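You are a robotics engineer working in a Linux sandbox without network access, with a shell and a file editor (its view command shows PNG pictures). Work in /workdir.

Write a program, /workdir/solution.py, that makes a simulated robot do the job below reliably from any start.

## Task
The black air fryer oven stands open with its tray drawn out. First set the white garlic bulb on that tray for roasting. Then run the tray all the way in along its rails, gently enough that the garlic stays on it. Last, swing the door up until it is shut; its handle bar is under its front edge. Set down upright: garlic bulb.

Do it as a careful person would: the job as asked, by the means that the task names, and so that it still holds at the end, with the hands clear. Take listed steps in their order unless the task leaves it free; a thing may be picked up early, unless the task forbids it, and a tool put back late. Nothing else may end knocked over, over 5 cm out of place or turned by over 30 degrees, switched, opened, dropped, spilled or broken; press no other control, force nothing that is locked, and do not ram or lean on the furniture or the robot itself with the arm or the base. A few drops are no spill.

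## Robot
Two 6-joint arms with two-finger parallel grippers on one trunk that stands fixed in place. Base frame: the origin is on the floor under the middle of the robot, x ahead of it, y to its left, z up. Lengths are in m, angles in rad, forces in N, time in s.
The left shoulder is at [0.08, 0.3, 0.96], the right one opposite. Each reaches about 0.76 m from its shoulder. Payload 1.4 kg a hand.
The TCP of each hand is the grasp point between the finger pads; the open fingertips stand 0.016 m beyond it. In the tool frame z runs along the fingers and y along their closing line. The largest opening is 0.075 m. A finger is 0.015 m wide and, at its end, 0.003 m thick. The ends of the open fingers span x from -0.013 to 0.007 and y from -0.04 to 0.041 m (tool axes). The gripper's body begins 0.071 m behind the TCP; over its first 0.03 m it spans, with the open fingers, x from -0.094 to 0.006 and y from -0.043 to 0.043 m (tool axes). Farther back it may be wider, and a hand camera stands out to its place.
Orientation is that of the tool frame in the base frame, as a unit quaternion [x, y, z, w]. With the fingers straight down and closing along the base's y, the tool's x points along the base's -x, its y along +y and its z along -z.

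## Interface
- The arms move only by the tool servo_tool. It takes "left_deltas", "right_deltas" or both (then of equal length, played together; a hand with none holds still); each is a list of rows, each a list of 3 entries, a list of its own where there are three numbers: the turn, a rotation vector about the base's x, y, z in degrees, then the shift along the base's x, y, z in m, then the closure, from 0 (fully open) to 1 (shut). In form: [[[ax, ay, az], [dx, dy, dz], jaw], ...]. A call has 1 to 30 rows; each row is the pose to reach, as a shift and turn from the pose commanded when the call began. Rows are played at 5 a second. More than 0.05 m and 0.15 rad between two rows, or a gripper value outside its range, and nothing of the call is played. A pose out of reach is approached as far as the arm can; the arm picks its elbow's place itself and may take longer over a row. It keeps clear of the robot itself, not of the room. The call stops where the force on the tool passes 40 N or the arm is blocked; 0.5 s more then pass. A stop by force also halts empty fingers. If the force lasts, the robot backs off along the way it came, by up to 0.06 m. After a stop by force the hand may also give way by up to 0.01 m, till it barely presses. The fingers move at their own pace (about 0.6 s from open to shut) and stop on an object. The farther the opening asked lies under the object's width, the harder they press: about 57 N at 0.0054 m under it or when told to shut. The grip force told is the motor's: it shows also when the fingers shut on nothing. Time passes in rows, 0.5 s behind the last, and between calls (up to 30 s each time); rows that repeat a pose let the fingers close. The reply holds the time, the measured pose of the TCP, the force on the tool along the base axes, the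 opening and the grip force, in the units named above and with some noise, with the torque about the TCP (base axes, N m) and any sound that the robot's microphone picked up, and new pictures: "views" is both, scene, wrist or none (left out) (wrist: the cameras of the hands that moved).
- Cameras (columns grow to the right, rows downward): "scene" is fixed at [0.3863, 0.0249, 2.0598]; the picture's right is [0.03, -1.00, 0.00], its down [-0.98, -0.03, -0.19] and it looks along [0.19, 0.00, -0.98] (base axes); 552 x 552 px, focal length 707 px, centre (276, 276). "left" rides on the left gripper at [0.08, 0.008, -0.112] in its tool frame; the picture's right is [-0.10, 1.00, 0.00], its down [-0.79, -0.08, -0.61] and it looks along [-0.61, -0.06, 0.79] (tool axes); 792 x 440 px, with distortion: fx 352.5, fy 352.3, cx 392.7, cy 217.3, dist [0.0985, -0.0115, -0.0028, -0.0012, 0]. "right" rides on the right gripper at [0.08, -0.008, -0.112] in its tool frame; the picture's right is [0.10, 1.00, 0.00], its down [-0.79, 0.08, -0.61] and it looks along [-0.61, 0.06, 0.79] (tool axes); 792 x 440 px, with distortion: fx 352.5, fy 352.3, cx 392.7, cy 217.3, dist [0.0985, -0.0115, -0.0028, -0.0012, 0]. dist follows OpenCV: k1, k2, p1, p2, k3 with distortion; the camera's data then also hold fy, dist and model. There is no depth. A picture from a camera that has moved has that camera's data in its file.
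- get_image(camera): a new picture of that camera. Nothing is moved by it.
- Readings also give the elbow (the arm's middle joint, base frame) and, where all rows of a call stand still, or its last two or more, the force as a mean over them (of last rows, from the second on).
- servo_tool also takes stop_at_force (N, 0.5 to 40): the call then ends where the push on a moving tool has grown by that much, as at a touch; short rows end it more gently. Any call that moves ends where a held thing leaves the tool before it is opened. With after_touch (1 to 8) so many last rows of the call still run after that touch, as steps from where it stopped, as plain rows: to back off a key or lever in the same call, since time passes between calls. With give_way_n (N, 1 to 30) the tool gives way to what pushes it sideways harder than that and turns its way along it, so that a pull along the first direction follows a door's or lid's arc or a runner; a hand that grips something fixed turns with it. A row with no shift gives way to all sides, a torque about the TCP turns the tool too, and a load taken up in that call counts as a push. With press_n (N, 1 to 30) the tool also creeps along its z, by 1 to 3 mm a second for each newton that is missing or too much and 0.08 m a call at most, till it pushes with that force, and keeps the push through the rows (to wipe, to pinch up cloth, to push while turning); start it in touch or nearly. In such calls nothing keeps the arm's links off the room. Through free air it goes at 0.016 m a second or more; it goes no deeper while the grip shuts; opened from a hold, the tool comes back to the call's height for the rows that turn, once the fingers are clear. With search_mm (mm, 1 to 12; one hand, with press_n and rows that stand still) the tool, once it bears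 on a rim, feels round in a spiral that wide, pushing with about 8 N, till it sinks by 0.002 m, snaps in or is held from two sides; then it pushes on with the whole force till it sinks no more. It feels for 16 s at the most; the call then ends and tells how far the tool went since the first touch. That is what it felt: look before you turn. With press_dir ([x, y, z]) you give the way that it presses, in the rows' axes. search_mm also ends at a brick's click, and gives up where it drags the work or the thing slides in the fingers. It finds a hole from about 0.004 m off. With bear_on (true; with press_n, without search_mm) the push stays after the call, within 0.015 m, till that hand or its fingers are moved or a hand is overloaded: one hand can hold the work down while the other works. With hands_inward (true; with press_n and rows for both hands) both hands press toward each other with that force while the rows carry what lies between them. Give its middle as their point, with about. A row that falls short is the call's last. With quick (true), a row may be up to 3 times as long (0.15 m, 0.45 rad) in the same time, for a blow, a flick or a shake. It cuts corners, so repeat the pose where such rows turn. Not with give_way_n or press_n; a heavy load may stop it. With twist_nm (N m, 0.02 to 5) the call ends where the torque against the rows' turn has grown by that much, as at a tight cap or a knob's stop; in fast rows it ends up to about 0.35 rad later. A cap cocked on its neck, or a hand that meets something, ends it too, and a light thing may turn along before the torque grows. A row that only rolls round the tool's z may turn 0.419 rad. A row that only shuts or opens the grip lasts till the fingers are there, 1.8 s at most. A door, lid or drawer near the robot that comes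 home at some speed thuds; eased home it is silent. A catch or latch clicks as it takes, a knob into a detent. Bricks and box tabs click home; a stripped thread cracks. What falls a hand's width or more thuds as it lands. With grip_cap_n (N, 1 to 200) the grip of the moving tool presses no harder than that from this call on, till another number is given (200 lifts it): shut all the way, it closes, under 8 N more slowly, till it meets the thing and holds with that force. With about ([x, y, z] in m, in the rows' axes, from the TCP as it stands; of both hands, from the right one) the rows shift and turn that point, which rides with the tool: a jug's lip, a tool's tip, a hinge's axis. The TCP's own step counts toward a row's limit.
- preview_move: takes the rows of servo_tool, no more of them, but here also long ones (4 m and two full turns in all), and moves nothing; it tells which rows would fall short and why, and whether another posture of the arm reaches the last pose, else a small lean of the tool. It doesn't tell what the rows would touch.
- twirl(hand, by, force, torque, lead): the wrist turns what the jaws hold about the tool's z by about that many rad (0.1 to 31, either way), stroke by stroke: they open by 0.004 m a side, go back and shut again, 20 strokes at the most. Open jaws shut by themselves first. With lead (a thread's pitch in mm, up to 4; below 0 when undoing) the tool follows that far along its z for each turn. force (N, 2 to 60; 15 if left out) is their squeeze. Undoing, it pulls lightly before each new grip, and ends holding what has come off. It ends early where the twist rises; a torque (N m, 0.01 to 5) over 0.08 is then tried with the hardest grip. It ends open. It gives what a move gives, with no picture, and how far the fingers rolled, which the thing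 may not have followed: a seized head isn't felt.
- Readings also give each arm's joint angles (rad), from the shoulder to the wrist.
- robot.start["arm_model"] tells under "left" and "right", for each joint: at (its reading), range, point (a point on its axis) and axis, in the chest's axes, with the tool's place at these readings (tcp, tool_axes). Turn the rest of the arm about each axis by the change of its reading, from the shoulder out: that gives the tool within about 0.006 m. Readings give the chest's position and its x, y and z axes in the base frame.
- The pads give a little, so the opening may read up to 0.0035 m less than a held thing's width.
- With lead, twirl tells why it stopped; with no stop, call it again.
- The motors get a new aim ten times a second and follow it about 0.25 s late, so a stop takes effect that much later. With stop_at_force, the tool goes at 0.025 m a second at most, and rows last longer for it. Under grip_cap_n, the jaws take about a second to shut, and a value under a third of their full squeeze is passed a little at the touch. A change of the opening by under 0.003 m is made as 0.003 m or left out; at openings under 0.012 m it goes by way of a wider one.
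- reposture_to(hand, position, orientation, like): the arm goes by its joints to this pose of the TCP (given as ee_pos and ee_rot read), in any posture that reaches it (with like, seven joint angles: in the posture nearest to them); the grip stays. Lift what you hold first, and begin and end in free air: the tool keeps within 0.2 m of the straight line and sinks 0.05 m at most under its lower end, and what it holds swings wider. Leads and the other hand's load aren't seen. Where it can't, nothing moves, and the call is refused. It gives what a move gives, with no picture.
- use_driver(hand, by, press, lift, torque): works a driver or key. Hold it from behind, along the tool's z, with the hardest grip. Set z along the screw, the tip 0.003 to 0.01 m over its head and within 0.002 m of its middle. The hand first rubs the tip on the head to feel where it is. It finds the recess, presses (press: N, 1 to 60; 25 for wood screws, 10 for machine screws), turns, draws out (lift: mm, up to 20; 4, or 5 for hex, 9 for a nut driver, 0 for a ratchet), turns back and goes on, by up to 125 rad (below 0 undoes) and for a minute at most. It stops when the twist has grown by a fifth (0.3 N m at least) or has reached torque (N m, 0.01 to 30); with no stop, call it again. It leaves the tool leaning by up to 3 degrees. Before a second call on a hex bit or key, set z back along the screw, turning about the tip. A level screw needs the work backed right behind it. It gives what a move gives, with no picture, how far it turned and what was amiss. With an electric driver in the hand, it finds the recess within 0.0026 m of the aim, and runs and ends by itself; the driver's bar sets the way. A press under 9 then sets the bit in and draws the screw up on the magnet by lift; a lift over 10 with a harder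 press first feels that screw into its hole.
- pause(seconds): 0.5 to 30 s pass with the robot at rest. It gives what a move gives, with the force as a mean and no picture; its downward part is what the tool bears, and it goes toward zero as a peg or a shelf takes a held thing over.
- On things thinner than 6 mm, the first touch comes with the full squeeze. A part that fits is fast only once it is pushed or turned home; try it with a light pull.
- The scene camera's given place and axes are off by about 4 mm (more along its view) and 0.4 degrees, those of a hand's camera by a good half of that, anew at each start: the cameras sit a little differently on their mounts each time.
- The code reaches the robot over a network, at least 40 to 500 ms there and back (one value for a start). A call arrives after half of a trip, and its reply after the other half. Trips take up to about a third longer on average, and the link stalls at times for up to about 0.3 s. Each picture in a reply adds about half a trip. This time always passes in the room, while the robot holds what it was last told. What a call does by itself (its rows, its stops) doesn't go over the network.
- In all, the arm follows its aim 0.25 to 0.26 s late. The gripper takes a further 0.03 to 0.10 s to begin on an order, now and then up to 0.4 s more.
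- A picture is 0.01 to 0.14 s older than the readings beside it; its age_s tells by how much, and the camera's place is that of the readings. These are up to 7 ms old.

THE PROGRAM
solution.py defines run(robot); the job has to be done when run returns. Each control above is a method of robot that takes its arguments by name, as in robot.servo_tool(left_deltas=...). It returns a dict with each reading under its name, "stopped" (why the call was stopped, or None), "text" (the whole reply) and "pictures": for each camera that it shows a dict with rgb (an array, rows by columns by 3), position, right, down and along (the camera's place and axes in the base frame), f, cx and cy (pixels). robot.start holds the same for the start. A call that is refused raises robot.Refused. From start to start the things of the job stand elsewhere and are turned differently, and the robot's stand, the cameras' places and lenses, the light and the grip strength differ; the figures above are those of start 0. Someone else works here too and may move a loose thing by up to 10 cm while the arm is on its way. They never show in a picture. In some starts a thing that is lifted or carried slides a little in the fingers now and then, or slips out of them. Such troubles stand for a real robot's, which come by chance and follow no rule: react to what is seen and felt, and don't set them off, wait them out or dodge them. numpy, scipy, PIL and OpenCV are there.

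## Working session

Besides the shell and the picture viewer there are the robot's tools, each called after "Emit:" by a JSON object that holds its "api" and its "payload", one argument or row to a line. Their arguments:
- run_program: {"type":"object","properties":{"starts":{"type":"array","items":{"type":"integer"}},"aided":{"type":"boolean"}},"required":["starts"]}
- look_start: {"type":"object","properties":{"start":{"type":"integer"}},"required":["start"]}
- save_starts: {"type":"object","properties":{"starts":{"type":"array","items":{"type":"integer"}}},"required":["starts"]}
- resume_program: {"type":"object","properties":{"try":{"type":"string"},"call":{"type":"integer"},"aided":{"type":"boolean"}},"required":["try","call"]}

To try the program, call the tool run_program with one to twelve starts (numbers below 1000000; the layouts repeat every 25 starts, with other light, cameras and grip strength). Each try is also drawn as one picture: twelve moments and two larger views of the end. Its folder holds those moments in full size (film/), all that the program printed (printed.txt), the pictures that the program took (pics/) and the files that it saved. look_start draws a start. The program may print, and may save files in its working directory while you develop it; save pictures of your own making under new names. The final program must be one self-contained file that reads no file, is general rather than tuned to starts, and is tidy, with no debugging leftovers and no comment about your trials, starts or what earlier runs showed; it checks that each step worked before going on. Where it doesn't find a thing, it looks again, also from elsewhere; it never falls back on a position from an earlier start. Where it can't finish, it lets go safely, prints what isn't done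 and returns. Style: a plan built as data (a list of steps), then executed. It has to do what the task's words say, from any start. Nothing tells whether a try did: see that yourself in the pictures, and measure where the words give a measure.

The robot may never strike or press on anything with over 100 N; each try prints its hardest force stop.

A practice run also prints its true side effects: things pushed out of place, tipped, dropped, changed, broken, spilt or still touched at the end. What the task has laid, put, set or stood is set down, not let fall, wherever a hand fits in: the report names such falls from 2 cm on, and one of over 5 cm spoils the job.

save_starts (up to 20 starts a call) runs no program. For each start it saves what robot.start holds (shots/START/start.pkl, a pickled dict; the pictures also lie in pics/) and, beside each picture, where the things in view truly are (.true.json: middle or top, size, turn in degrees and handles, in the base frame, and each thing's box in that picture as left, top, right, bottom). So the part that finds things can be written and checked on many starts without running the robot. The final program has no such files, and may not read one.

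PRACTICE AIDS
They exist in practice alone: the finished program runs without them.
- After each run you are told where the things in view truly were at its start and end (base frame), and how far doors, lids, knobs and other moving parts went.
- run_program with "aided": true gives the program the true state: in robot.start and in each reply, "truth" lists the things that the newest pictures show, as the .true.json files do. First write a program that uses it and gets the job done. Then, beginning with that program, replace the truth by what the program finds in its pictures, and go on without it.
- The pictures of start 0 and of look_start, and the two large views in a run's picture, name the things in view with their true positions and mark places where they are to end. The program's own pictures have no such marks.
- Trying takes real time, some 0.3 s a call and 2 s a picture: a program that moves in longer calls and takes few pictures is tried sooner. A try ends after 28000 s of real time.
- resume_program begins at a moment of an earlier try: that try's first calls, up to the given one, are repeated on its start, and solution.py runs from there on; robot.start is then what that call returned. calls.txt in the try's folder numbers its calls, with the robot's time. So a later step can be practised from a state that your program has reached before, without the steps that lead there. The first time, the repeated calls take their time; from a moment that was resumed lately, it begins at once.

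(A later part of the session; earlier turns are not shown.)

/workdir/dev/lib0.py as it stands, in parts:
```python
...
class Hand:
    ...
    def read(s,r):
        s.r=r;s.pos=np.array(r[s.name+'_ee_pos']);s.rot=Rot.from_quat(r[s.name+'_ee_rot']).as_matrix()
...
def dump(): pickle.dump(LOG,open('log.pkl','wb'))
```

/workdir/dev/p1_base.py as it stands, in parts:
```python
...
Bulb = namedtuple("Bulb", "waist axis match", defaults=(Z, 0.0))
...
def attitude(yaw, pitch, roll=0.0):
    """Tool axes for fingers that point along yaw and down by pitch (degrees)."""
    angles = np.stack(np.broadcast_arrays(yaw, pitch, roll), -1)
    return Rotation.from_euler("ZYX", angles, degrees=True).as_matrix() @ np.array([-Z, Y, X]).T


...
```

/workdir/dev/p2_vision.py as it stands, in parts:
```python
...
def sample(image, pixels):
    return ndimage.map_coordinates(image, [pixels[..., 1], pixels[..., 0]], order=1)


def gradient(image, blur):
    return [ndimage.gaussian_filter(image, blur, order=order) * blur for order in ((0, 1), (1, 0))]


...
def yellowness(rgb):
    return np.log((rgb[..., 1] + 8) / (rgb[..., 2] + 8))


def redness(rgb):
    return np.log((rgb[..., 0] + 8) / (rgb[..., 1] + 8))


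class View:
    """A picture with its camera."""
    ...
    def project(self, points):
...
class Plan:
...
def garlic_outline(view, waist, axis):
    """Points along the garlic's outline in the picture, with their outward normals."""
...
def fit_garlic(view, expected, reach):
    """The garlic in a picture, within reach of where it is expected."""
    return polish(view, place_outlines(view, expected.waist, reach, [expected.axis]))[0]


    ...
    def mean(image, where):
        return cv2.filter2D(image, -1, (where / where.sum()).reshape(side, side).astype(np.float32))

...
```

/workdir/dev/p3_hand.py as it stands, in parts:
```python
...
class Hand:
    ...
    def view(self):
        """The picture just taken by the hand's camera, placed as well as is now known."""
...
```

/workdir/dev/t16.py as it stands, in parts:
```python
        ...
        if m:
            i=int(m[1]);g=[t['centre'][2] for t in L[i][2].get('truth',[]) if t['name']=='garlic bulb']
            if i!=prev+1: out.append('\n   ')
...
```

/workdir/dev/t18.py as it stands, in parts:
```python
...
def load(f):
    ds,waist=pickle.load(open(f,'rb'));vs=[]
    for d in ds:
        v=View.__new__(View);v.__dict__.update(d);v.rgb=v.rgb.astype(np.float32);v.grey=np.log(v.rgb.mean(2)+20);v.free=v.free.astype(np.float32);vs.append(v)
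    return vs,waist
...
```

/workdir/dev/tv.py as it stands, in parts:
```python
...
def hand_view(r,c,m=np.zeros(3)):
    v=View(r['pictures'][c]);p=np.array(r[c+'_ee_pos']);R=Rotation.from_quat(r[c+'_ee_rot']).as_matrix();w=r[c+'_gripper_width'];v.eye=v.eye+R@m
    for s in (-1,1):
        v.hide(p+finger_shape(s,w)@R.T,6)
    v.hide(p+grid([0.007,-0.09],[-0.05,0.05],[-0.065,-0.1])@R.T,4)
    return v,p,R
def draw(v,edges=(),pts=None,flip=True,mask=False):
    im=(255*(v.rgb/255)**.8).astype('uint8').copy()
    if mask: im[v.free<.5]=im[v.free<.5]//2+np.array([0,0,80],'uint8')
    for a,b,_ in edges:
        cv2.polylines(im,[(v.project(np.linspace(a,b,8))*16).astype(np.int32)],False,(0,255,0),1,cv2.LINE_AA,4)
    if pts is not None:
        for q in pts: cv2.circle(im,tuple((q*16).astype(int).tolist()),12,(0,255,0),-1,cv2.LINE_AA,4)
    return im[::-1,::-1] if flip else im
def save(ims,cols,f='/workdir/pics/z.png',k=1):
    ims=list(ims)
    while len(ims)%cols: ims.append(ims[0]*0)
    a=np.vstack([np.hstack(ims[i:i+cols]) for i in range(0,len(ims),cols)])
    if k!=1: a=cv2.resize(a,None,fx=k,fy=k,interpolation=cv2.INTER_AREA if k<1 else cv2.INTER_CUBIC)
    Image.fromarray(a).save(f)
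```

```bash
cd /workdir/dev; for s in 13 32 44; do echo == $s; grep -E 'survey|carry!|SWING|SETTLE|TROUBLE|inspect|inside|AFTER|door' ../runs/029_start$s/notes.txt | grep -v '^    c' | cut -c1-170; done
```

```text
== 13
[7] survey (array([724.2,  25.5, 914. ]), np.float64(0.0)) [ 529.7 -196.5  935. ] 0.665 [([0.528, -0.202, 0.943], 0)]
[10] carry! right 0.014 0.018 [52.4 40.  -0. ] [-2.  0.  5.] [-96.  -50.  100.8] [16.9 36.   0. ] 4.0
[18] SETTLE [ 80.7 154.    0.4]
[22] TROUBLE the garlic slipped from the fingers
[28] survey (array([724.2,  25.5, 914. ]), np.float64(0.0)) [ 536.5 -171.9  935. ] 0.494 [([0.528, -0.174, 0.945], 40)]
[34] inspect right [0, 79] 76.0 30.0 0.356 [([0.528, -0.174, 0.945], 40)]
[37] TROUBLE the garlic is not where it was
[39] survey (array([724.2,  25.5, 914. ]), np.float64(0.0)) [ 524.3 -184.5  935. ] 0.673 [([0.528, -0.174, 0.945], 40)]
[45] inspect right [-18, 70] 60.0 60.0 0.359 [([0.528, -0.174, 0.945], 40)]
[48] carry! right 0.012 0.006 [70. 54. -0.] [-2.  0.  5.] [-229.  -250.    22.8] [9.9 0.  0. ] 10.274
[67] survey (array([724.2,  25.5, 914. ]), np.float64(0.0)) [ 503.4 -220.1  935. ] 0.723 [([0.506, -0.217, 0.943], 0)]
[70] carry! right 0.014 0.02 [10.2 34.   0. ] [-2.  0.  5.] [-96. -50. 100.] [16.9 34.   0. ] 0.0
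[78] SETTLE [ 82.  134.2 -18.9]
[82] TROUBLE the garlic slipped from the fingers
[84] survey (array([724.2,  25.5, 914. ]), np.float64(0.0)) [456.5 102.9 935. ] 0.307 [([0.53, -0.176, 0.943], 0)]
[88] survey (array([724.2,  25.5, 914. ]), np.float64(0.0)) [ 524.7 -180.4  935. ] 0.611 [([0.53, -0.176, 0.943], 0)]
[94] inspect right [-17, 46] 0.0 0.0 0.499 [([0.53, -0.176, 0.943], 0)]
[97] carry! right 0.014 0.017 [78.4 40.   0. ] [-2.  0.  5.] [-96.  -50.  100.8] [16.9 36.   0. ] 4.0
[101] TROUBLE the garlic is not where it was
[103] survey (array([724.2,  25.5, 914. ]), np.float64(0.0)) [458.   82.8 935. ] 0.28 [([0.53, -0.176, 0.943], 0)]
[107] survey (array([724.2,  25.5, 914. ]), np.float64(0.0)) [ 531.7 -170.6  935. ] 0.621 [([0.53, -0.176, 0.943], 0)]
[113] inspect right [-8, 79] 0.0 0.0 0.46 [([0.53, -0.176, 0.943], 0)]
[116] carry! right 0.014 0.017 [87.4 40.   0. ] [-2.  0.  5.] [-96.  -50.  100.4] [16.9 38.  -0. ] 2.0
[121] TROUBLE the garlic is not where it was
[123] survey (array([724.2,  25.5, 914. ]), np.float64(0.0)) [452.7 105.5 935. ] 0.418 [([0.53, -0.176, 0.943], 0)]
[129] inspect left [-66, 21] 108.0 120.0 0.247 [([0.53, -0.176, 0.943], 0)]
[129] TROUBLE the garlic is not where it was
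[131] survey (array([724.2,  25.5, 914. ]), np.float64(0.0)) [446.9 103.2 935. ] 0.291 [([0.53, -0.176, 0.943], 0)]
[135] survey (array([724.2,  25.5, 914. ]), np.float64(0.0)) [ 532.2 -171.4  935. ] 0.629 [([0.53, -0.176, 0.943], 0)]
[141] inspect right [0, 63] 0.0 0.0 0.376 [([0.53, -0.176, 0.943], 0)]
[144] carry! right 0.014 0.017 [87.2 40.   0. ] [-2.  0.  5.] [-96.  -50.  100.4] [16.9 38.  -0. ] 2.0
[149] TROUBLE the garlic is not where it was
[151] survey (array([724.2,  25.5, 914. ]), np.float64(0.0)) [457.3  83.7 935. ] 0.289 [([0.53, -0.176, 0.943], 0)]
[155] survey (array([724.2,  25.5, 914. ]), np.float64(0.0)) [ 533.8 -171.5  935. ] 0.621 [([0.53, -0.176, 0.943], 0)]
[161] inspect right [0, 79] 0.0 0.0 0.396 [([0.53, -0.176, 0.943], 0)]
[164] carry! right 0.014 0.017 [87.2 40.   0. ] [-2.  0.  5.] [-96.  -50.  100.4] [16.9 38.  -0. ] 2.0
[183] survey (array([724.2,  25.5, 914. ]), np.float64(0.0)) [ 637.1  -39.6 1014. ] 0.57 [([0.64, -0.036, 1.023], 0)]
[189] inspect right [-15, 64] 0.0 0.0 0.397 [([0.64, -0.036, 1.023], 0)]
[224] AFTER TRAY 0.07 [0.059]
[224] TROUBLE the tray did not reach its stop
[246] inside [2.2 8.5 8.6] 0.423 [([0.809, -0.036, 1.023], 0)] [-0.0]
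[270] AFTER DOOR [81.9]
[270] TROUBLE the door did not swing shut
[302] AFTER DOOR [0.0]
[304] door [ 2.7 -0.6  5.6] 0.651 [0.0]
== 32
[7] survey (array([775.7, 123.2, 914. ]), np.float64(0.0)) [ 623.9 -111.2  935. ] 0.7 [([0.62, -0.114, 0.943], 0)]
[10] carry! right 0.014 0.014 [18.5 42.   0. ] [-2.  0.  5.] [-229. -270.   21.] [17.5 42.   0. ] 0.0
[35] survey (array([775.7, 123.2, 914. ]), np.float64(0.0)) [ 550.7 -147.2  935. ] 0.688 [([0.545, -0.148, 0.943], 0)]
[38] carry! left 0.013 0.019 [-18.3  32.    0. ] [-2.  0.  5.] [-68.  50. 100.] [-11.1  32.    0. ] 0.0
[58] survey (array([775.7, 123.2, 914. ]), np.float64(0.0)) [ 704.   160.1 1014. ] 0.479 [([0.703, 0.164, 1.023], 0)]
[64] inspect left [-44, 19] 0.0 0.0 0.479 [([0.703, 0.164, 1.023], 0)]
[98] AFTER TRAY 0.07 [0.0578]
[98] TROUBLE the tray did not reach its stop
[115] inside [ 4.6  7.2 -4.9] 0.579 [([0.872, 0.164, 1.023], 0)] [0.0003]
[140] AFTER DOOR [81.9]
[140] TROUBLE the door did not swing shut
[170] AFTER DOOR [0.0]
[172] door [ 4.4  1.1 -1. ] 0.743 [0.0]
== 44
[7] survey (array([774.7, 176.4, 914. ]), np.float64(0.0)) [ 753.5 -125.6  935. ] 0.675 [([0.745, -0.131, 0.943], 0)]
[10] carry! right 0.007 -0.004 [ 6.1 26.  -0. ] [25.  0. 18.] [ -69.5 -315.    21.4] [14. 28.  0.] 2.0
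[18] SETTLE [-10.5  -4.8 -21.3]
[28] survey (array([774.7, 176.4, 914. ]), np.float64(0.0)) [ 717.3 -135.3  935. ] 0.681 [([0.704, -0.142, 0.943], 0)]
[34] inspect right [-25, 22] 0.0 0.0 0.593 [([0.704, -0.142, 0.943], 0)]
[37] carry! right 0.01 0.01 [14.1 38.   0. ] [-2.  0.  5.] [-209. -270.   21.] [22.2 38.   0. ] 0.0
[60] survey (array([774.7, 176.4, 914. ]), np.float64(0.0)) [ 547.5 -114.   935. ] 0.69 [([0.554, -0.102, 0.943], 0)]
[63] carry! left 0.014 0.02 [-8.3 34.   0. ] [-2.  0.  5.] [-96.   0. 100.] [-11.3  34.   -0. ] 0.0
[68] TROUBLE the garlic is not where it was
[70] survey (array([774.7, 176.4, 914. ]), np.float64(0.0)) [ 617.8 -117.9  935. ] 0.701 [([0.625, -0.105, 0.943], 0)]
[76] inspect right [-29, 42] 0.0 0.0 0.582 [([0.625, -0.105, 0.943], 0)]
[79] carry! right 0.014 0.014 [42.1 42.  -0. ] [-2.  0.  5.] [-209. -270.   21.] [22.2 42.   0. ] 0.0
[83] TROUBLE the garlic is not where it was
[85] survey (array([774.7, 176.4, 914. ]), np.float64(0.0)) [ 617.6 -117.7  935. ] 0.701 [([0.625, -0.105, 0.943], 0)]
[91] inspect right [-21, 42] 0.0 0.0 0.553 [([0.625, -0.105, 0.943], 0)]
[94] carry! right 0.014 0.014 [42.1 42.  -0. ] [-2.  0.  5.] [-209. -270.   21.] [22.2 42.   0. ] 0.0
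[102] SETTLE [-27.   13.8   2.8]
[106] TROUBLE the garlic slipped from the fingers
[108] survey (array([774.7, 176.4, 914. ]), np.float64(0.0)) [ 602.7 -102.3  935. ] 0.687 [([0.609, -0.09, 0.943], 0)]
[114] inspect right [-28, 52] 0.0 0.0 0.518 [([0.609, -0.09, 0.943], 0)]
[118] carry! left 0.012 0.017 [-20.5  30.    0. ] [-2.  0.  5.] [-96.    0.  100.8] [-11.3  34.   -0. ] 4.0
[126] SETTLE [ 69.4 250.8  36.6]
[130] TROUBLE the garlic slipped from the fingers
[132] survey (array([774.7, 176.4, 914. ]), np.float64(0.0)) [591.7 -96.1 935. ] 0.691 [([0.599, -0.084, 0.943], 0)]
[138] inspect right [-27, 53] 0.0 0.0 0.542 [([0.599, -0.084, 0.943], 0)]
[142] carry! left 0.014 0.02 [-20.7  34.    0. ] [-2.  0.  5.] [-96.   0. 100.] [-11.3  34.   -0. ] 0.0
[153] SETTLE [ 89.5 238.   14.2]
[157] TROUBLE the garlic slipped from the fingers
[159] survey (array([774.7, 176.4, 914. ]), np.float64(0.0)) [550.7 -83.7 935. ] 0.672 [([0.55, -0.07, 0.931], 123)]
[165] inspect right [-8, 55] 124.0 170.0 0.432 [([0.55, -0.07, 0.931], 123)]
[168] carry! right 0.014 -0.002 [39.9 42.   0. ] [-2.  0.  5.] [-229.  -450.    23.8] [-12.9  42.    0. ] 124.0
[177] SETTLE [  -7.8 -106.7   -0.7]
[181] TROUBLE the garlic slipped from the fingers
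[183] survey (array([774.7, 176.4, 914. ]), np.float64(0.0)) [ 576.6 -161.3  935. ] 0.672 [([0.577, -0.153, 0.932], 105)]
[189] inspect right [-41, 31] 108.0 -140.0 0.525 [([0.577, -0.153, 0.932], 105)]
[192] carry! right 0.014 -0.013 [-8.9 54.   0. ] [-2.  0.  5.] [-229. -450.   25.] [-68.9  54.   -0. ] 108.0
[213] survey (array([774.7, 176.4, 914. ]), np.float64(0.0)) [ 546.8 -274.1  935. ] 0.666 [([0.547, -0.256, 0.932], 105)]
[219] inspect right [-53, 3] 108.0 150.0 0.598 [([0.547, -0.256, 0.932], 105)]
[222] carry! right 0.014 -0.001 [-4.9 42.  -0. ] [-2.  0.  5.] [-229. -430.   25.] [-42.5  42.    0. ] 108.0
[242] survey (array([774.7, 176.4, 914. ]), np.float64(0.0)) [ 553.3 -254.   935. ] 0.685 [([0.557, -0.234, 0.932], 105)]
[248] inspect right [-50, 13] 108.0 110.0 0.462 [([0.557, -0.234, 0.932], 105)]
[251] carry! right 0.009 0.001 [-62.5  74.  180. ] [-2.  0.  5.] [-229.  -290.    22.4] [21.  0.  0.] 7.444
[261] SETTLE [-19.6 112.5 -21.7]
[265] TROUBLE the garlic slipped from the fingers
[267] survey (array([774.7, 176.4, 914. ]), np.float64(0.0)) [ 561.  -279.7  935. ] 0.673 [([0.564, -0.259, 0.932], 105)]
[273] inspect right [-53, 2] 108.0 110.0 0.579 [([0.564, -0.259, 0.932], 105)]
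[276] carry! right 0.012 0.005 [ -65.7   74.  -180. ] [-2.  0.  5.] [-229.  -290.    21.9] [21.  0.  0.] 4.591
[289] TROUBLE the fingers have no good hold of the garlic
[291] survey (array([774.7, 176.4, 914. ]), np.float64(0.0)) [ 561.2 -279.7  935. ] 0.682 [([0.564, -0.259, 0.932], 105)]
[297] inspect right [-53, 2] 108.0 120.0 0.548 [([0.564, -0.259, 0.932], 105)]
[300] carry! right 0.014 0.008 [-57.6  70.  180. ] [-2.  0.  5.] [-209.  -270.    21.6] [22.2  4.  -0. ] 3.054
[321] survey (array([774.7, 176.4, 914. ]), np.float64(0.0)) [567.3 -95.2 935. ] 0.696 [([0.575, -0.083, 0.943], 0)]
[324] carry! left 0.014 0.02 [-13.9  34.   -0. ] [-2.  0.  5.] [-96.   0. 100.] [-11.3  34.   -0. ] 0.0
[347] survey (array([774.7, 176.4, 914. ]), np.float64(0.0)) [ 681.4  179.9 1014. ] 0.717 [([0.687, 0.191, 1.023], 0)]
[353] inspect left [-42, 21] 0.0 0.0 0.451 [([0.687, 0.191, 1.023], 0)]
[389] AFTER TRAY 0.07 [0.0475]
[389] TROUBLE the tray did not reach its stop
[413] inside [-1.1 16.7  0.9] 0.467 [([0.857, 0.191, 1.023], 0)] [0.0]
[438] AFTER DOOR [82.0]
[438] TROUBLE the door did not swing shut
[452] SETTLE [  4.3   2.8 -11.3]
[472] AFTER DOOR [0.0]
[474] door [-4.9 -8.   0.4] 0.717 [0.0]
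```

```bash
cd /workdir/dev; grep -v -E '^    c|agree' ../runs/029_start13/notes.txt | sed -n '/^\[84\]/,/^\[129\]/p' | cut -c1-170; cat t13.py; ls ../runs/029_start13 | tr '\n' ' ' | cut -c1-1500
```

```text
[84] survey (array([724.2,  25.5, 914. ]), np.float64(0.0)) [456.5 102.9 935. ] 0.307 [([0.53, -0.176, 0.943], 0)]
[87] level right doubt 2.0 miss [-0.2 -0.3 -0.7]
[88] survey (array([724.2,  25.5, 914. ]), np.float64(0.0)) [ 524.7 -180.4  935. ] 0.611 [([0.53, -0.176, 0.943], 0)]
[88] lag right [ 0.4 -1.2  0.5]
[91] rough [ 2.9  3.4 -2.9] 0.5
[91] level right doubt 2.0 miss [-0.4  0.5 -0.5]
[91] lag right [2.1 0.4 2.1]
[94] rough [ 1.1 -5.  -1.9] 0.579
[94] level right doubt 2.0 miss [0.6 0.  0.2]
[94] lies [(0, 0, 0.575), (124, 10, 0.496), (124, 20, 0.494)]
[94] inspect right [-17, 46] 0.0 0.0 0.499 [([0.53, -0.176, 0.943], 0)]
[94] carry right 0.013 0.015 [78.4 40.   0. ] [-2.  0.  5.] [-96.  -50.  100.8] [25.9 36.   0. ] 4.0
[94] lag right [-0.2 -0.4  1.6]
[97] rough [ 1.2 -5.  -4.6] 0.467
[97] level right doubt 2.0 miss [-0.3  0.1  0.9]
[97] pick right miss [ 0.1 -5.1 -5.1] 0.468 [78.7 40.9 -0.6] [([0.53, -0.176, 0.943], 0)]
[97] state [-0.2  1.1 -1.   3.3 -2.6 -4.8 -0.4  0.1  0.3] [ 5.9 -5.9 -0.4]
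[97] carry! right 0.014 0.017 [78.4 40.   0. ] [-2.  0.  5.] [-96.  -50.  100.8] [16.9 36.   0. ] 4.0
[100] pick right miss [-1.2 -5.4  0.4] 0.279 [79.8 39.9  1.5] [([0.53, -0.176, 0.943], 0)]
[101] TROUBLE the garlic is not where it was
[103] survey (array([724.2,  25.5, 914. ]), np.float64(0.0)) [458.   82.8 935. ] 0.28 [([0.53, -0.176, 0.943], 0)]
[106] level right doubt 3.038 miss [-1.4  3.   4.9]
[107] survey (array([724.2,  25.5, 914. ]), np.float64(0.0)) [ 531.7 -170.6  935. ] 0.621 [([0.53, -0.176, 0.943], 0)]
[107] lag right [ 0.2 -1.3  1. ]
[110] rough [-5.7  5.7  7. ] 0.604
[110] level right doubt 2.0 miss [-0.6  0.6  1.1]
[110] lag right [2.5 1.9 2.9]
[113] rough [-7.  -8.  -5.9] 0.462
[113] level right doubt 2.0 miss [ 0.2 -0.4 -0.3]
[113] lies [(0, 0, 0.571), (76, 10, 0.468), (124, 30, 0.463)]
[113] inspect right [-8, 79] 0.0 0.0 0.46 [([0.53, -0.176, 0.943], 0)]
[113] carry right 0.014 0.016 [87.4 40.   0. ] [-2.  0.  5.] [-96.  -50.  100.8] [16.9 36.   0. ] 4.0
[113] lag right [ 1.2 -0.4 -1.5]
[116] rough [-3.9 15.7 -7.9] 0.346
[116] level right doubt 2.0 miss [ 0.1  0.2 -0.7]
[116] pick right miss [-5.1 -8.1 -2.9] 0.434 [ 77.7  40.2 -13.8] [([0.53, -0.176, 0.943], 0)]
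[116] state [-0.5  2.8 -2.9  3.4 -2.6 -5.  -0.4  0.2 -0.1] [5.4 6.1 1.6]
[116] carry! right 0.014 0.017 [87.4 40.   0. ] [-2.  0.  5.] [-96.  -50.  100.4] [16.9 38.  -0. ] 2.0
[120] pick right miss [-0.9  1.1 -2.1] 0.313 [86.4 40.1 -2.1] [([0.53, -0.176, 0.943], 0)]
[121] TROUBLE the garlic is not where it was
[123] survey (array([724.2,  25.5, 914. ]), np.float64(0.0)) [452.7 105.5 935. ] 0.418 [([0.53, -0.176, 0.943], 0)]
[123] lag left [0.  0.5 0.3]
[126] rough [ 57.4 -52.9 -79.3] 0.29
[126] level left doubt 3.384 miss [-3.5 -1.2  1.6]
[126] lag left [1.8 0.8 0.7]
[129] rough [-14.6 -15.3  29.5] 0.255
from tv import *
import sys
ims=[cv2.imread(f)[...,::-1] for f in sys.argv[1:]]
ims=[cv2.copyMakeBorder(i[:440,:792],0,max(0,440-i.shape[0]),0,max(0,792-i.shape[1]),cv2.BORDER_CONSTANT) for i in ims]
save(ims,2)
calls.txt film film.png lie_034.pkl lie_045.pkl lie_094.pkl lie_113.pkl lie_129.pkl lie_141.pkl lie_161.pkl lie_189.pkl log.pkl notes.txt ov_007_survey.jpg ov_010_pick.jpg ov_013_pick.jpg ov_028_survey.jpg ov_034_lie0.jpg ov_034_lie1.jpg ov_034_lie2.jpg ov_037_pick.jpg ov_039_survey.jpg ov_045_lie0.jpg ov_045_lie1.jpg ov_045_lie2.jpg ov_048_pick.jpg ov_051_pick.jpg ov_067_survey.jpg ov_070_pick.jpg ov_073_pick.jpg ov_084_survey.jpg ov_088_survey.jpg ov_094_lie0.jpg ov_094_lie1.jpg ov_094_lie2.jpg ov_097_pick.jpg ov_100_pick.jpg ov_103_survey.jpg ov_107_survey.jpg ov_113_lie0.jpg ov_113_lie1.jpg ov_113_lie2.jpg ov_116_pick.jpg ov_120_pick.jpg ov_123_survey.jpg ov_129_lie0.jpg ov_129_lie1.jpg ov_129_lie2.jpg ov_131_survey.jpg ov_135_survey.jpg ov_141_lie0.jpg ov_141_lie1.jpg ov_141_lie2.jpg ov_144_pick.jpg ov_148_pick.jpg ov_151_survey.jpg ov_155_survey.jpg ov_161_lie0.jpg ov_161_lie1.jpg ov_161_lie2.jpg ov_164_pick.jpg ov_168_pick.jpg ov_183_survey.jpg ov_189_lie0.jpg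 ov_189_lie1.jpg ov_189_lie2.jpg ov_193_sight.jpg ov_197_sight.jpg ov_227_sight.jpg ov_246_inside.jpg ov_249_sight.jpg ov_273_sight.jpg pics printed.txt solution.py 
```

```bash
cd /workdir/dev; R=../runs/029_start13; python3 t13.py $R/ov_084_survey.jpg $R/ov_123_survey.jpg $R/ov_097_pick.jpg $R/ov_100_pick.jpg $R/ov_120_pick.jpg $R/ov_141_lie2.jpg
```

```text
(no output)
```

View /workdir/pics/z.png

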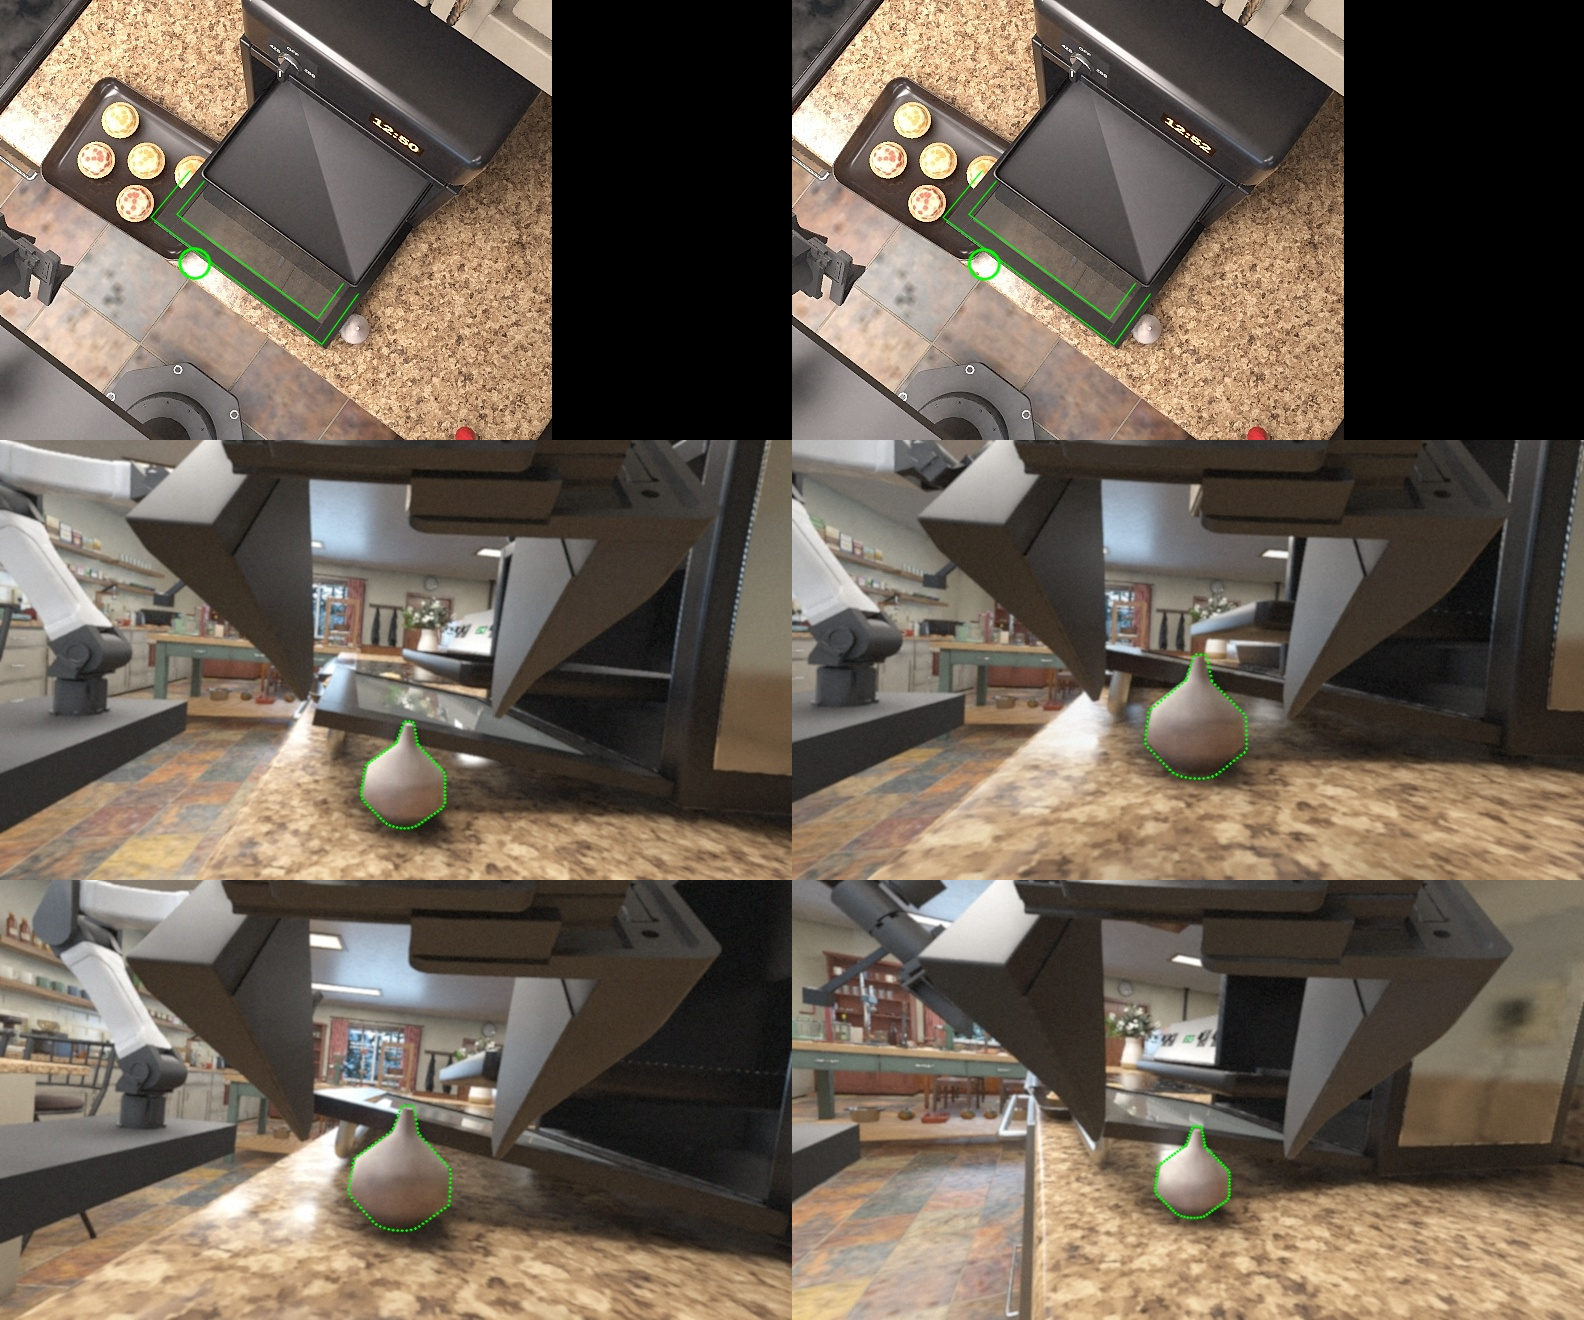

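```bash
cd /workdir/dev; cat tv.py; ls ../runs | wc -l; du -sh ../runs; nproc; free -g | head -2; ls ../shots | tr '\n' ' '; grep -h ' pick ' ../runs/0{1[6-9],2[0-9]}*/notes.txt | awk '{for(i=1;i<=NF;i++) if($i ~ /^0\.[0-9]+$/ && $(i-1) ~ /\]$/){print $i; break}}' | sort -n | head -40 | tr '\n' ' '
```

```text
import pickle,json,sys,time
def note(*a): pass
exec(open('/workdir/dev/p1_base.py').read()+open('/workdir/dev/p2_vision.py').read())
from PIL import Image
np.set_printoptions(precision=4,suppress=True,linewidth=170)
def thing(T,n,key=None): return [x for x in T if x['name']==n and (key is None or key in x)][0]
def true_oven(T):
    pv=thing(T,'air fryer oven door')['pivot'];return Oven(np.array([pv[0],pv[1],COUNTER_Z]))
def mount(r,c):
    v=View(r['pictures'][c]);p=np.array(r[c+'_ee_pos']);R=Rotation.from_quat(r[c+'_ee_rot']).as_matrix();v.move(R.T,p,-p)
    return -align_edges(v,finger_edges(r[c+'_gripper_width']),(.007,.007,.009),.001)[0]
def hand_view(r,c,m=np.zeros(3)):
    v=View(r['pictures'][c]);p=np.array(r[c+'_ee_pos']);R=Rotation.from_quat(r[c+'_ee_rot']).as_matrix();w=r[c+'_gripper_width'];v.eye=v.eye+R@m
    for s in (-1,1):
        v.hide(p+finger_shape(s,w)@R.T,6)
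    v.hide(p+grid([0.007,-0.09],[-0.05,0.05],[-0.065,-0.1])@R.T,4)
    return v,p,R
def draw(v,edges=(),pts=None,flip=True,mask=False):
    im=(255*(v.rgb/255)**.8).astype('uint8').copy()
    if mask: im[v.free<.5]=im[v.free<.5]//2+np.array([0,0,80],'uint8')
    for a,b,_ in edges:
        cv2.polylines(im,[(v.project(np.linspace(a,b,8))*16).astype(np.int32)],False,(0,255,0),1,cv2.LINE_AA,4)
    if pts is not None:
        for q in pts: cv2.circle(im,tuple((q*16).astype(int).tolist()),12,(0,255,0),-1,cv2.LINE_AA,4)
    return im[::-1,::-1] if flip else im
def save(ims,cols,f='/workdir/pics/z.png',k=1):
    ims=list(ims)
    while len(ims)%cols: ims.append(ims[0]*0)
    a=np.vstack([np.hstack(ims[i:i+cols]) for i in range(0,len(ims),cols)])
    if k!=1: a=cv2.resize(a,None,fx=k,fy=k,interpolation=cv2.INTER_AREA if k<1 else cv2.INTER_CUBIC)
    Image.fromarray(a).save(f)
86
5.0G	../runs
2
               total        used        free      shared  buff/cache   available
Mem:               3           0           3           0           0           3
0 1 10 11 12 13 14 15 16 17 18 19 2 20 21 22 23 24 25 26 27 28 29 3 30 31 32 33 34 35 36 37 38 39 4 5 6 7 8 9 0.059 0.061 0.083 0.09 0.091 0.102 0.107 0.108 0.109 0.121 0.121 0.125 0.143 0.146 0.16 0.166 0.167 0.175 0.177 0.202 0.236 0.243 0.25 0.272 0.278 0.279 0.293 0.295 0.308 0.313 0.315 0.319 0.32 0.328 0.331 0.335 0.341 0.342 0.352 0.361 
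```

```bash
cd /workdir/dev; cat > t20.py <<'E'
from tv import *
import glob,re
D=[]
for f in sorted(glob.glob('../runs/0*/notes.txt')):
    if int(f.split('/')[2][:3])<12: continue
    txt=open(f).read()
    idx=sorted({int(m) for m in re.findall(r'^\[(\d+)\] (?:pick|rough|inside) ',txt,re.M)})
    if not idx: continue
    try: L=pickle.load(open(f.replace('notes.txt','log.pkl'),'rb'))
    except Exception as e: print(f,e); continue
    for i in idx:
        r=L[i][2]
        g=[t for t in r.get('truth') or () if t['name']=='garlic bulb']
        cams=[c for c in r['pictures'] if c!='scene']
        if not g or g[0]['tilt']>8 or not cams: continue
        c=cams[0];v,p,R=hand_view(r,c)
        w=np.array(g[0]['centre'])-0.008*Z
        box=g[0].get('box') 
        D.append(dict(name=f.split('/')[2]+f':{i}',pic=dict(r['pictures'][c],rgb=cv2.imencode('.png',np.asarray(r['pictures'][c]['rgb'],np.uint8))[1]),free=np.packbits(v.free>.5),waist=w,g=g[0]))
print(len(D));print(D[0]['g'])
pickle.dump(D,open('wrist.pkl','wb'))
E
time python3 t20.py; ls -la wrist.pkl
```

```text
741
{'name': 'garlic bulb', 'centre': [0.649, -0.245, 0.943], 'size': [0.052, 0.045, 0.057], 'yaw': 6.0, 'tilt': 0, 'foot_top_z': [0.914, 0.971]}
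-rw-r--r-- 1 agent agent 405227225 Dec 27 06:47 wrist.pkl
real	0m21.259s
user	0m15.980s
sys	0m2.898s
```

```bash
cd /workdir/dev; cat > t21.py <<'E'
from tv import *
def view_of(d):
    v=View(dict(d['pic'],rgb=cv2.imdecode(d['pic']['rgb'],-1)));v.free=np.unpackbits(d['free'])[:v.free.size].reshape(v.free.shape).astype(np.float32);return v
if __name__=='__main__':
    D=pickle.load(open('wrist.pkl','rb'));out=[]
    for d in D:
        v=view_of(d);b=fit_garlic(v,Bulb(d['waist']),0.04);d['fit']=tuple(b)
        out.append((b.match,d['name'],np.linalg.norm(b.waist-d['waist']),np.linalg.norm(v.eye-d['waist'])))
    order=np.argsort([o[0] for o in out])
    print(np.percentile([o[0] for o in out],[0,1,2,5,10,25,50,75]))
    keep=list(order[:80])+list(order[80::8])
    pickle.dump([D[i] for i in keep],open('wrist2.pkl','wb'))
    for i in order[:30]: print(np.round(out[i][0],3),out[i][1],np.round(out[i][2:],3))
    ims=[]
    for i in order[:24]:
        v=view_of(D[i]);b=Bulb(*D[i]['fit']);im=draw(v,pts=garlic_outline(v,b.waist,b.axis)[0],flip=False);u,w=np.clip(v.project(b.waist),120,[670,320]).astype(int)
        ims.append(im[w-120:w+120,u-120:u+120][::-1,::-1])
    save(ims,6)
E
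time python3 t21.py
```

```text
[0.0632 0.1516 0.2051 0.3009 0.3684 0.4715 0.5637 0.6028]
0.063 020_start44:144 [0.022 0.216]
0.079 022_start37:71 [0.053 0.407]
0.082 029_start13:129 [0.027 0.379]
0.116 014_start38:54 [0.05  0.501]
0.117 020_start44:128 [0.044 0.216]
0.118 028_start12:79 [0.04  0.429]
0.14 022_start37:73 [0.061 0.396]
0.147 013_start1:53 [0.053 0.145]
0.159 020_start44:152 [0.026 0.216]
0.162 020_start44:160 [0.037 0.215]
0.163 020_start44:136 [0.039 0.216]
0.174 016_start37:69 [0.053 0.402]
0.187 028_start62:82 [0.07  0.432]
0.196 028_start37:81 [0.012 0.438]
0.197 020_start44:120 [0.043 0.216]
0.207 014_start36:84 [0.05  0.136]
0.234 020_start44:112 [0.044 0.214]
0.235 014_start41:67 [0.029 0.555]
0.239 014_start36:60 [0.023 0.135]
0.241 014_start36:99 [0.022 0.137]
0.245 014_start46:44 [0.008 0.135]
0.246 020_start44:44 [0.056 0.214]
0.25 021_start13:103 [0.026 0.228]
0.251 014_start36:142 [0.019 0.544]
0.252 014_start36:37 [0.011 0.138]
0.269 024_start37:253 [0.057 0.256]
0.273 014_start29:10 [0.032 0.14 ]
0.273 021_start13:106 [0.025 0.188]
0.275 021_start13:82 [0.024 0.18 ]
0.276 021_start13:12 [0.039 0.189]
real	1m42.462s
user	1m41.055s
sys	0m1.487s
```

View /workdir/pics/z.png

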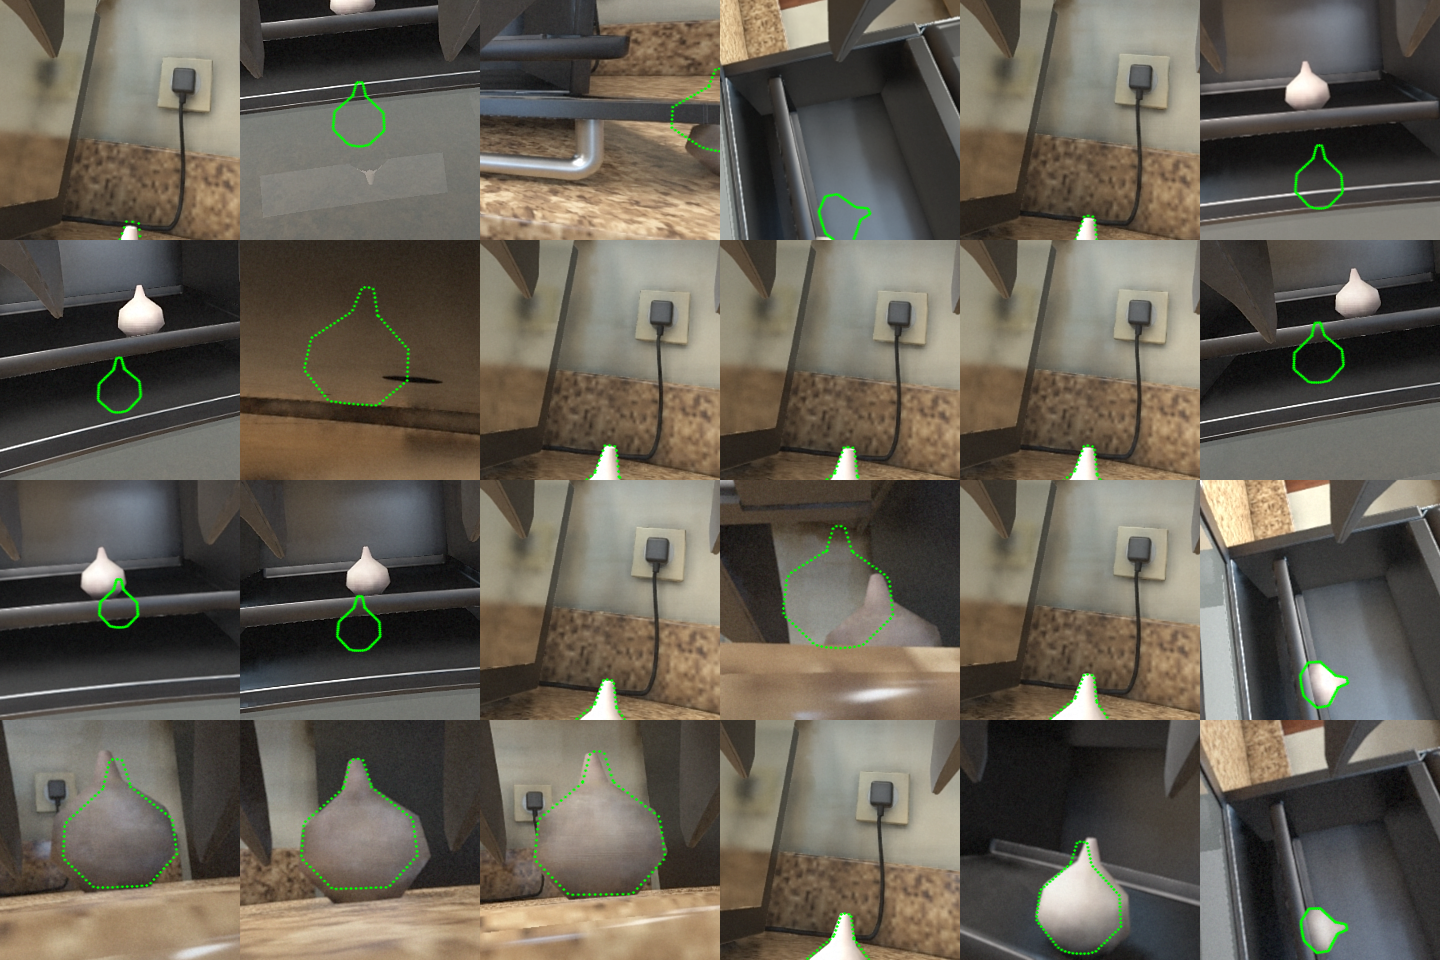

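```bash
cd /workdir/dev; cat > t22.py <<'E'
from t21 import *
D=pickle.load(open('wrist2.pkl','rb'));rng=np.random.default_rng(0)
def cues(v,b):
    p,n=garlic_outline(v,b.waist,b.axis);out=[b.match]
    for im,eps in ((v.grey,0.02),(np.log(v.rgb[...,2]+10),0.02),(yellowness(v.rgb),0.02)):
        du,dv=(sample(s,p) for s in gradient(im,1.5));a=np.abs(du*n[:,0]+dv*n[:,1]);t=np.abs(du*n[:,1]-dv*n[:,0])
        out.append(((a-t)/(a+t+eps)).mean())
    return out
P=[];N=[];names=[]
for d in D:
    if int(d['name'][:3])<21: continue
    v=view_of(d);b=Bulb(*d['fit']);px=v.project(b.waist)
    if not (40<px[1]<400): continue
    b=fit_garlic(v,b,0.012);P.append(cues(v,b));names.append(d['name'])
    k=0
    for _ in range(30):
        w=b.waist+rng.uniform(.05,.1)*attitude(rng.uniform(0,360),0)[:,2];q=v.project(w);dist=np.linalg.norm(w-v.eye)
        if not(30<q[1]<410 and 30<q[0]<760) or np.linalg.norm(q-px)<0.05/dist*352 or dist<.09: continue
        N.append(cues(v,fit_garlic(v,Bulb(w),0.028))+cues(v,fit_garlic(v,Bulb(w),0.01)));k+=1
        if k==3: break
P=np.array(P);N=np.array(N);print(len(P),len(N))
for i in np.argsort(P[:,0])[:30]: print(names[i],P[i].round(2))
print('neg .028',np.percentile(N[:,:4],[50,90,97,100],axis=0).round(2));print('neg .01',np.percentile(N[:,4:],[50,90,97,100],axis=0).round(2))
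pickle.dump((P,N,names),open('pn.pkl','wb'))
E
time python3 t22.py
```

```text
59 177
029_start13:129 [0.08 0.02 0.03 0.01]
022_start37:71 [ 0.08 -0.01 -0.03 -0.  ]
028_start12:79 [ 0.13 -0.05 -0.04  0.06]
022_start37:73 [ 0.14 -0.12 -0.13  0.01]
028_start37:81 [ 0.17 -0.02 -0.02  0.02]
021_start13:106 [0.25 0.38 0.37 0.06]
028_start62:82 [0.27 0.04 0.05 0.06]
021_start13:12 [0.27 0.19 0.17 0.05]
021_start13:82 [0.27 0.37 0.37 0.07]
029_start13:168 [0.28 0.23 0.19 0.15]
021_start13:95 [0.28 0.45 0.44 0.07]
029_start13:120 [0.29 0.34 0.34 0.16]
021_start13:101 [0.3  0.46 0.44 0.06]
029_start13:148 [0.3  0.3  0.32 0.16]
021_start13:71 [0.3  0.48 0.47 0.05]
021_start13:103 [0.31 0.57 0.56 0.23]
022_start37:49 [0.31 0.49 0.48 0.16]
021_start13:79 [0.32 0.55 0.5  0.21]
021_start13:8 [0.33 0.4  0.42 0.26]
021_start13:89 [0.34 0.4  0.39 0.02]
029_start13:100 [0.34 0.25 0.25 0.13]
028_start62:60 [0.34 0.51 0.51 0.1 ]
021_start13:77 [0.34 0.48 0.47 0.08]
022_start13:34 [0.36 0.49 0.48 0.1 ]
021_start13:22 [0.36 0.45 0.48 0.26]
028_start37:58 [0.36 0.53 0.53 0.15]
029_start13:126 [0.37 0.1  0.12 0.05]
029_start13:186 [0.37 0.5  0.51 0.16]
028_start12:58 [0.37 0.52 0.52 0.18]
029_start13:141 [0.38 0.46 0.46 0.22]
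neg .028 [[0.17 0.04 0.03 0.05]
 [0.25 0.11 0.12 0.11]
 [0.3  0.18 0.2  0.15]
 [0.45 0.38 0.38 0.2 ]]
neg .01 [[0.13 0.02 0.02 0.03]
 [0.2  0.09 0.08 0.07]
 [0.23 0.13 0.14 0.1 ]
 [0.29 0.2  0.22 0.15]]
real	0m33.410s
user	0m33.424s
sys	0m0.168s
```

```bash
cd /workdir/dev; grep -l lie_ t*.py; for f in $(grep -l lie_ t*.py); do echo "--- $f"; cat $f; done; ls ../runs/*/lie_*.pkl | wc -l; grep -l find_garlic t*.py
```

```text
t18.py
--- t18.py
from tv import *
import glob,re
from multiprocessing import Pool
def note(*a): pass
def load(f):
    ds,waist=pickle.load(open(f,'rb'));vs=[]
    for d in ds:
        v=View.__new__(View);v.__dict__.update(d);v.rgb=v.rgb.astype(np.float32);v.grey=np.log(v.rgb.mean(2)+20);v.free=v.free.astype(np.float32);vs.append(v)
    return vs,waist
def job(f):
    n=int(f[-7:-4]);line=[l for l in open(f[:-11]+'notes.txt') if l.startswith(f'[{n}] inspect')]
    if not line: return
    m=re.search(r'\] (\S+) (\S+) (\S+) .*\[\((.*)\)\]',line[0][5:])
    if not m or float(m[3])>0.58: return
    vs,w=load(f);lie=fit_lie(vs,w,0.028)
    return f[8:],round(float(lie.match),3),int(tilt_of(lie.axis)),[round(float(fit_garlic(v,Bulb(w,lie.axis),0.028).match),2) for v in vs],m[4],(w*1000).round()
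with Pool(2) as p:
    for r in p.map(job,sorted(glob.glob('../runs/01[4-9]*/lie_*.pkl')+glob.glob('../runs/02*/lie_*.pkl'))):
        if r: print(*r)
224
t4.py
```

```bash
cd /workdir/dev; cat > mv.py <<'E'
A,B=0.65,0.4
def outline_matcher(view, blur):
    hidden = ndimage.binary_dilation(ndimage.uniform_filter(redness(view.rgb), 3) > 0.8, iterations=4)
    slopes = [gradient(image, blur) for image in (yellowness(view.rgb), -np.log(view.rgb[..., 2] + 10))]

    def match(points, normals):
        (yellower, _), (darker, lengthwise) = ((du * normals[:, 0] + dv * normals[:, 1], du * normals[:, 1] - dv * normals[:, 0])
                                                for du, dv in ([sample(slope, points) for slope in pair] for pair in slopes))
        step = np.maximum(yellower, 0.2 * darker - 0.01 * blur)
        edge = (np.abs(darker) - np.abs(lengthwise)) / (np.abs(darker) + np.abs(lengthwise) + 0.02)
        return ((A * step / (np.abs(step) + 0.035) + B * edge) * (1 - sample(hidden.view(np.uint8), points))).mean(-1)
    return match
E
cat > t23.py <<'E'
import tv
from t21 import *
import glob,re
from multiprocessing import Pool
exec(open('mv.py').read(),tv.__dict__)
D=[d for d in pickle.load(open('wrist2.pkl','rb')) if int(d['name'][:3])>=21]
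def job(a):
    (tv.A,tv.B),i=a;d=D[i];rng=np.random.default_rng(i)
    v=view_of(d);b=Bulb(*d['fit']);px=v.project(b.waist)
    if not (40<px[1]<400) or b.match<.2 or d['name'] in('029_start13:126','028_start62:82'): return
    b=fit_garlic(v,b,0.028);N=[]
    for _ in range(30):
        w=b.waist+rng.uniform(.05,.1)*attitude(rng.uniform(0,360),0)[:,2];q=v.project(w);dist=np.linalg.norm(w-v.eye)
        if not(30<q[1]<410 and 30<q[0]<760) or np.linalg.norm(q-px)<0.062/dist*352 or dist<.09: continue
        N.append(fit_garlic(v,Bulb(w),0.028).match)
        if len(N)==4: break
    return b.match,N,np.linalg.norm(b.waist-d['fit'][0])
with Pool(2) as p:
  for ab in ((1,0),(.75,.3),(.65,.4),(.5,.55)):
    R=[r for r in p.map(job,[(ab,i) for i in range(len(D))]) if r]
    print(ab,'pos',np.sort([r[0] for r in R])[[0,1,2,3,5,8,12,25,40]].round(2),'neg',np.percentile(sum((r[1] for r in R),[]),[50,90,97,99,100]).round(2),'moved',np.percentile([r[2]*1e3 for r in R],[50,90,100]).round(1),flush=True)
E
time python3 t23.py
```

```text
(1, 0) pos [0.25 0.27 0.27 0.28 0.29 0.3  0.33 0.43 0.56] neg [0.17 0.25 0.28 0.33 0.34] moved [ 0.3 18.3 32.5]
(0.75, 0.3) pos [0.28 0.3  0.32 0.32 0.34 0.36 0.39 0.45 0.6 ] neg [0.15 0.22 0.25 0.29 0.32] moved [ 1.6 19.7 37.5]
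(0.65, 0.4) pos [0.28 0.31 0.32 0.33 0.35 0.38 0.4  0.46 0.59] neg [0.15 0.22 0.25 0.28 0.34] moved [ 3.  19.5 43.3]
(0.5, 0.55) pos [0.29 0.33 0.33 0.34 0.37 0.4  0.43 0.47 0.59] neg [0.15 0.22 0.26 0.27 0.34] moved [ 5.5 26.1 34. ]
real	0m55.002s
user	1m38.494s
sys	0m5.240s
```

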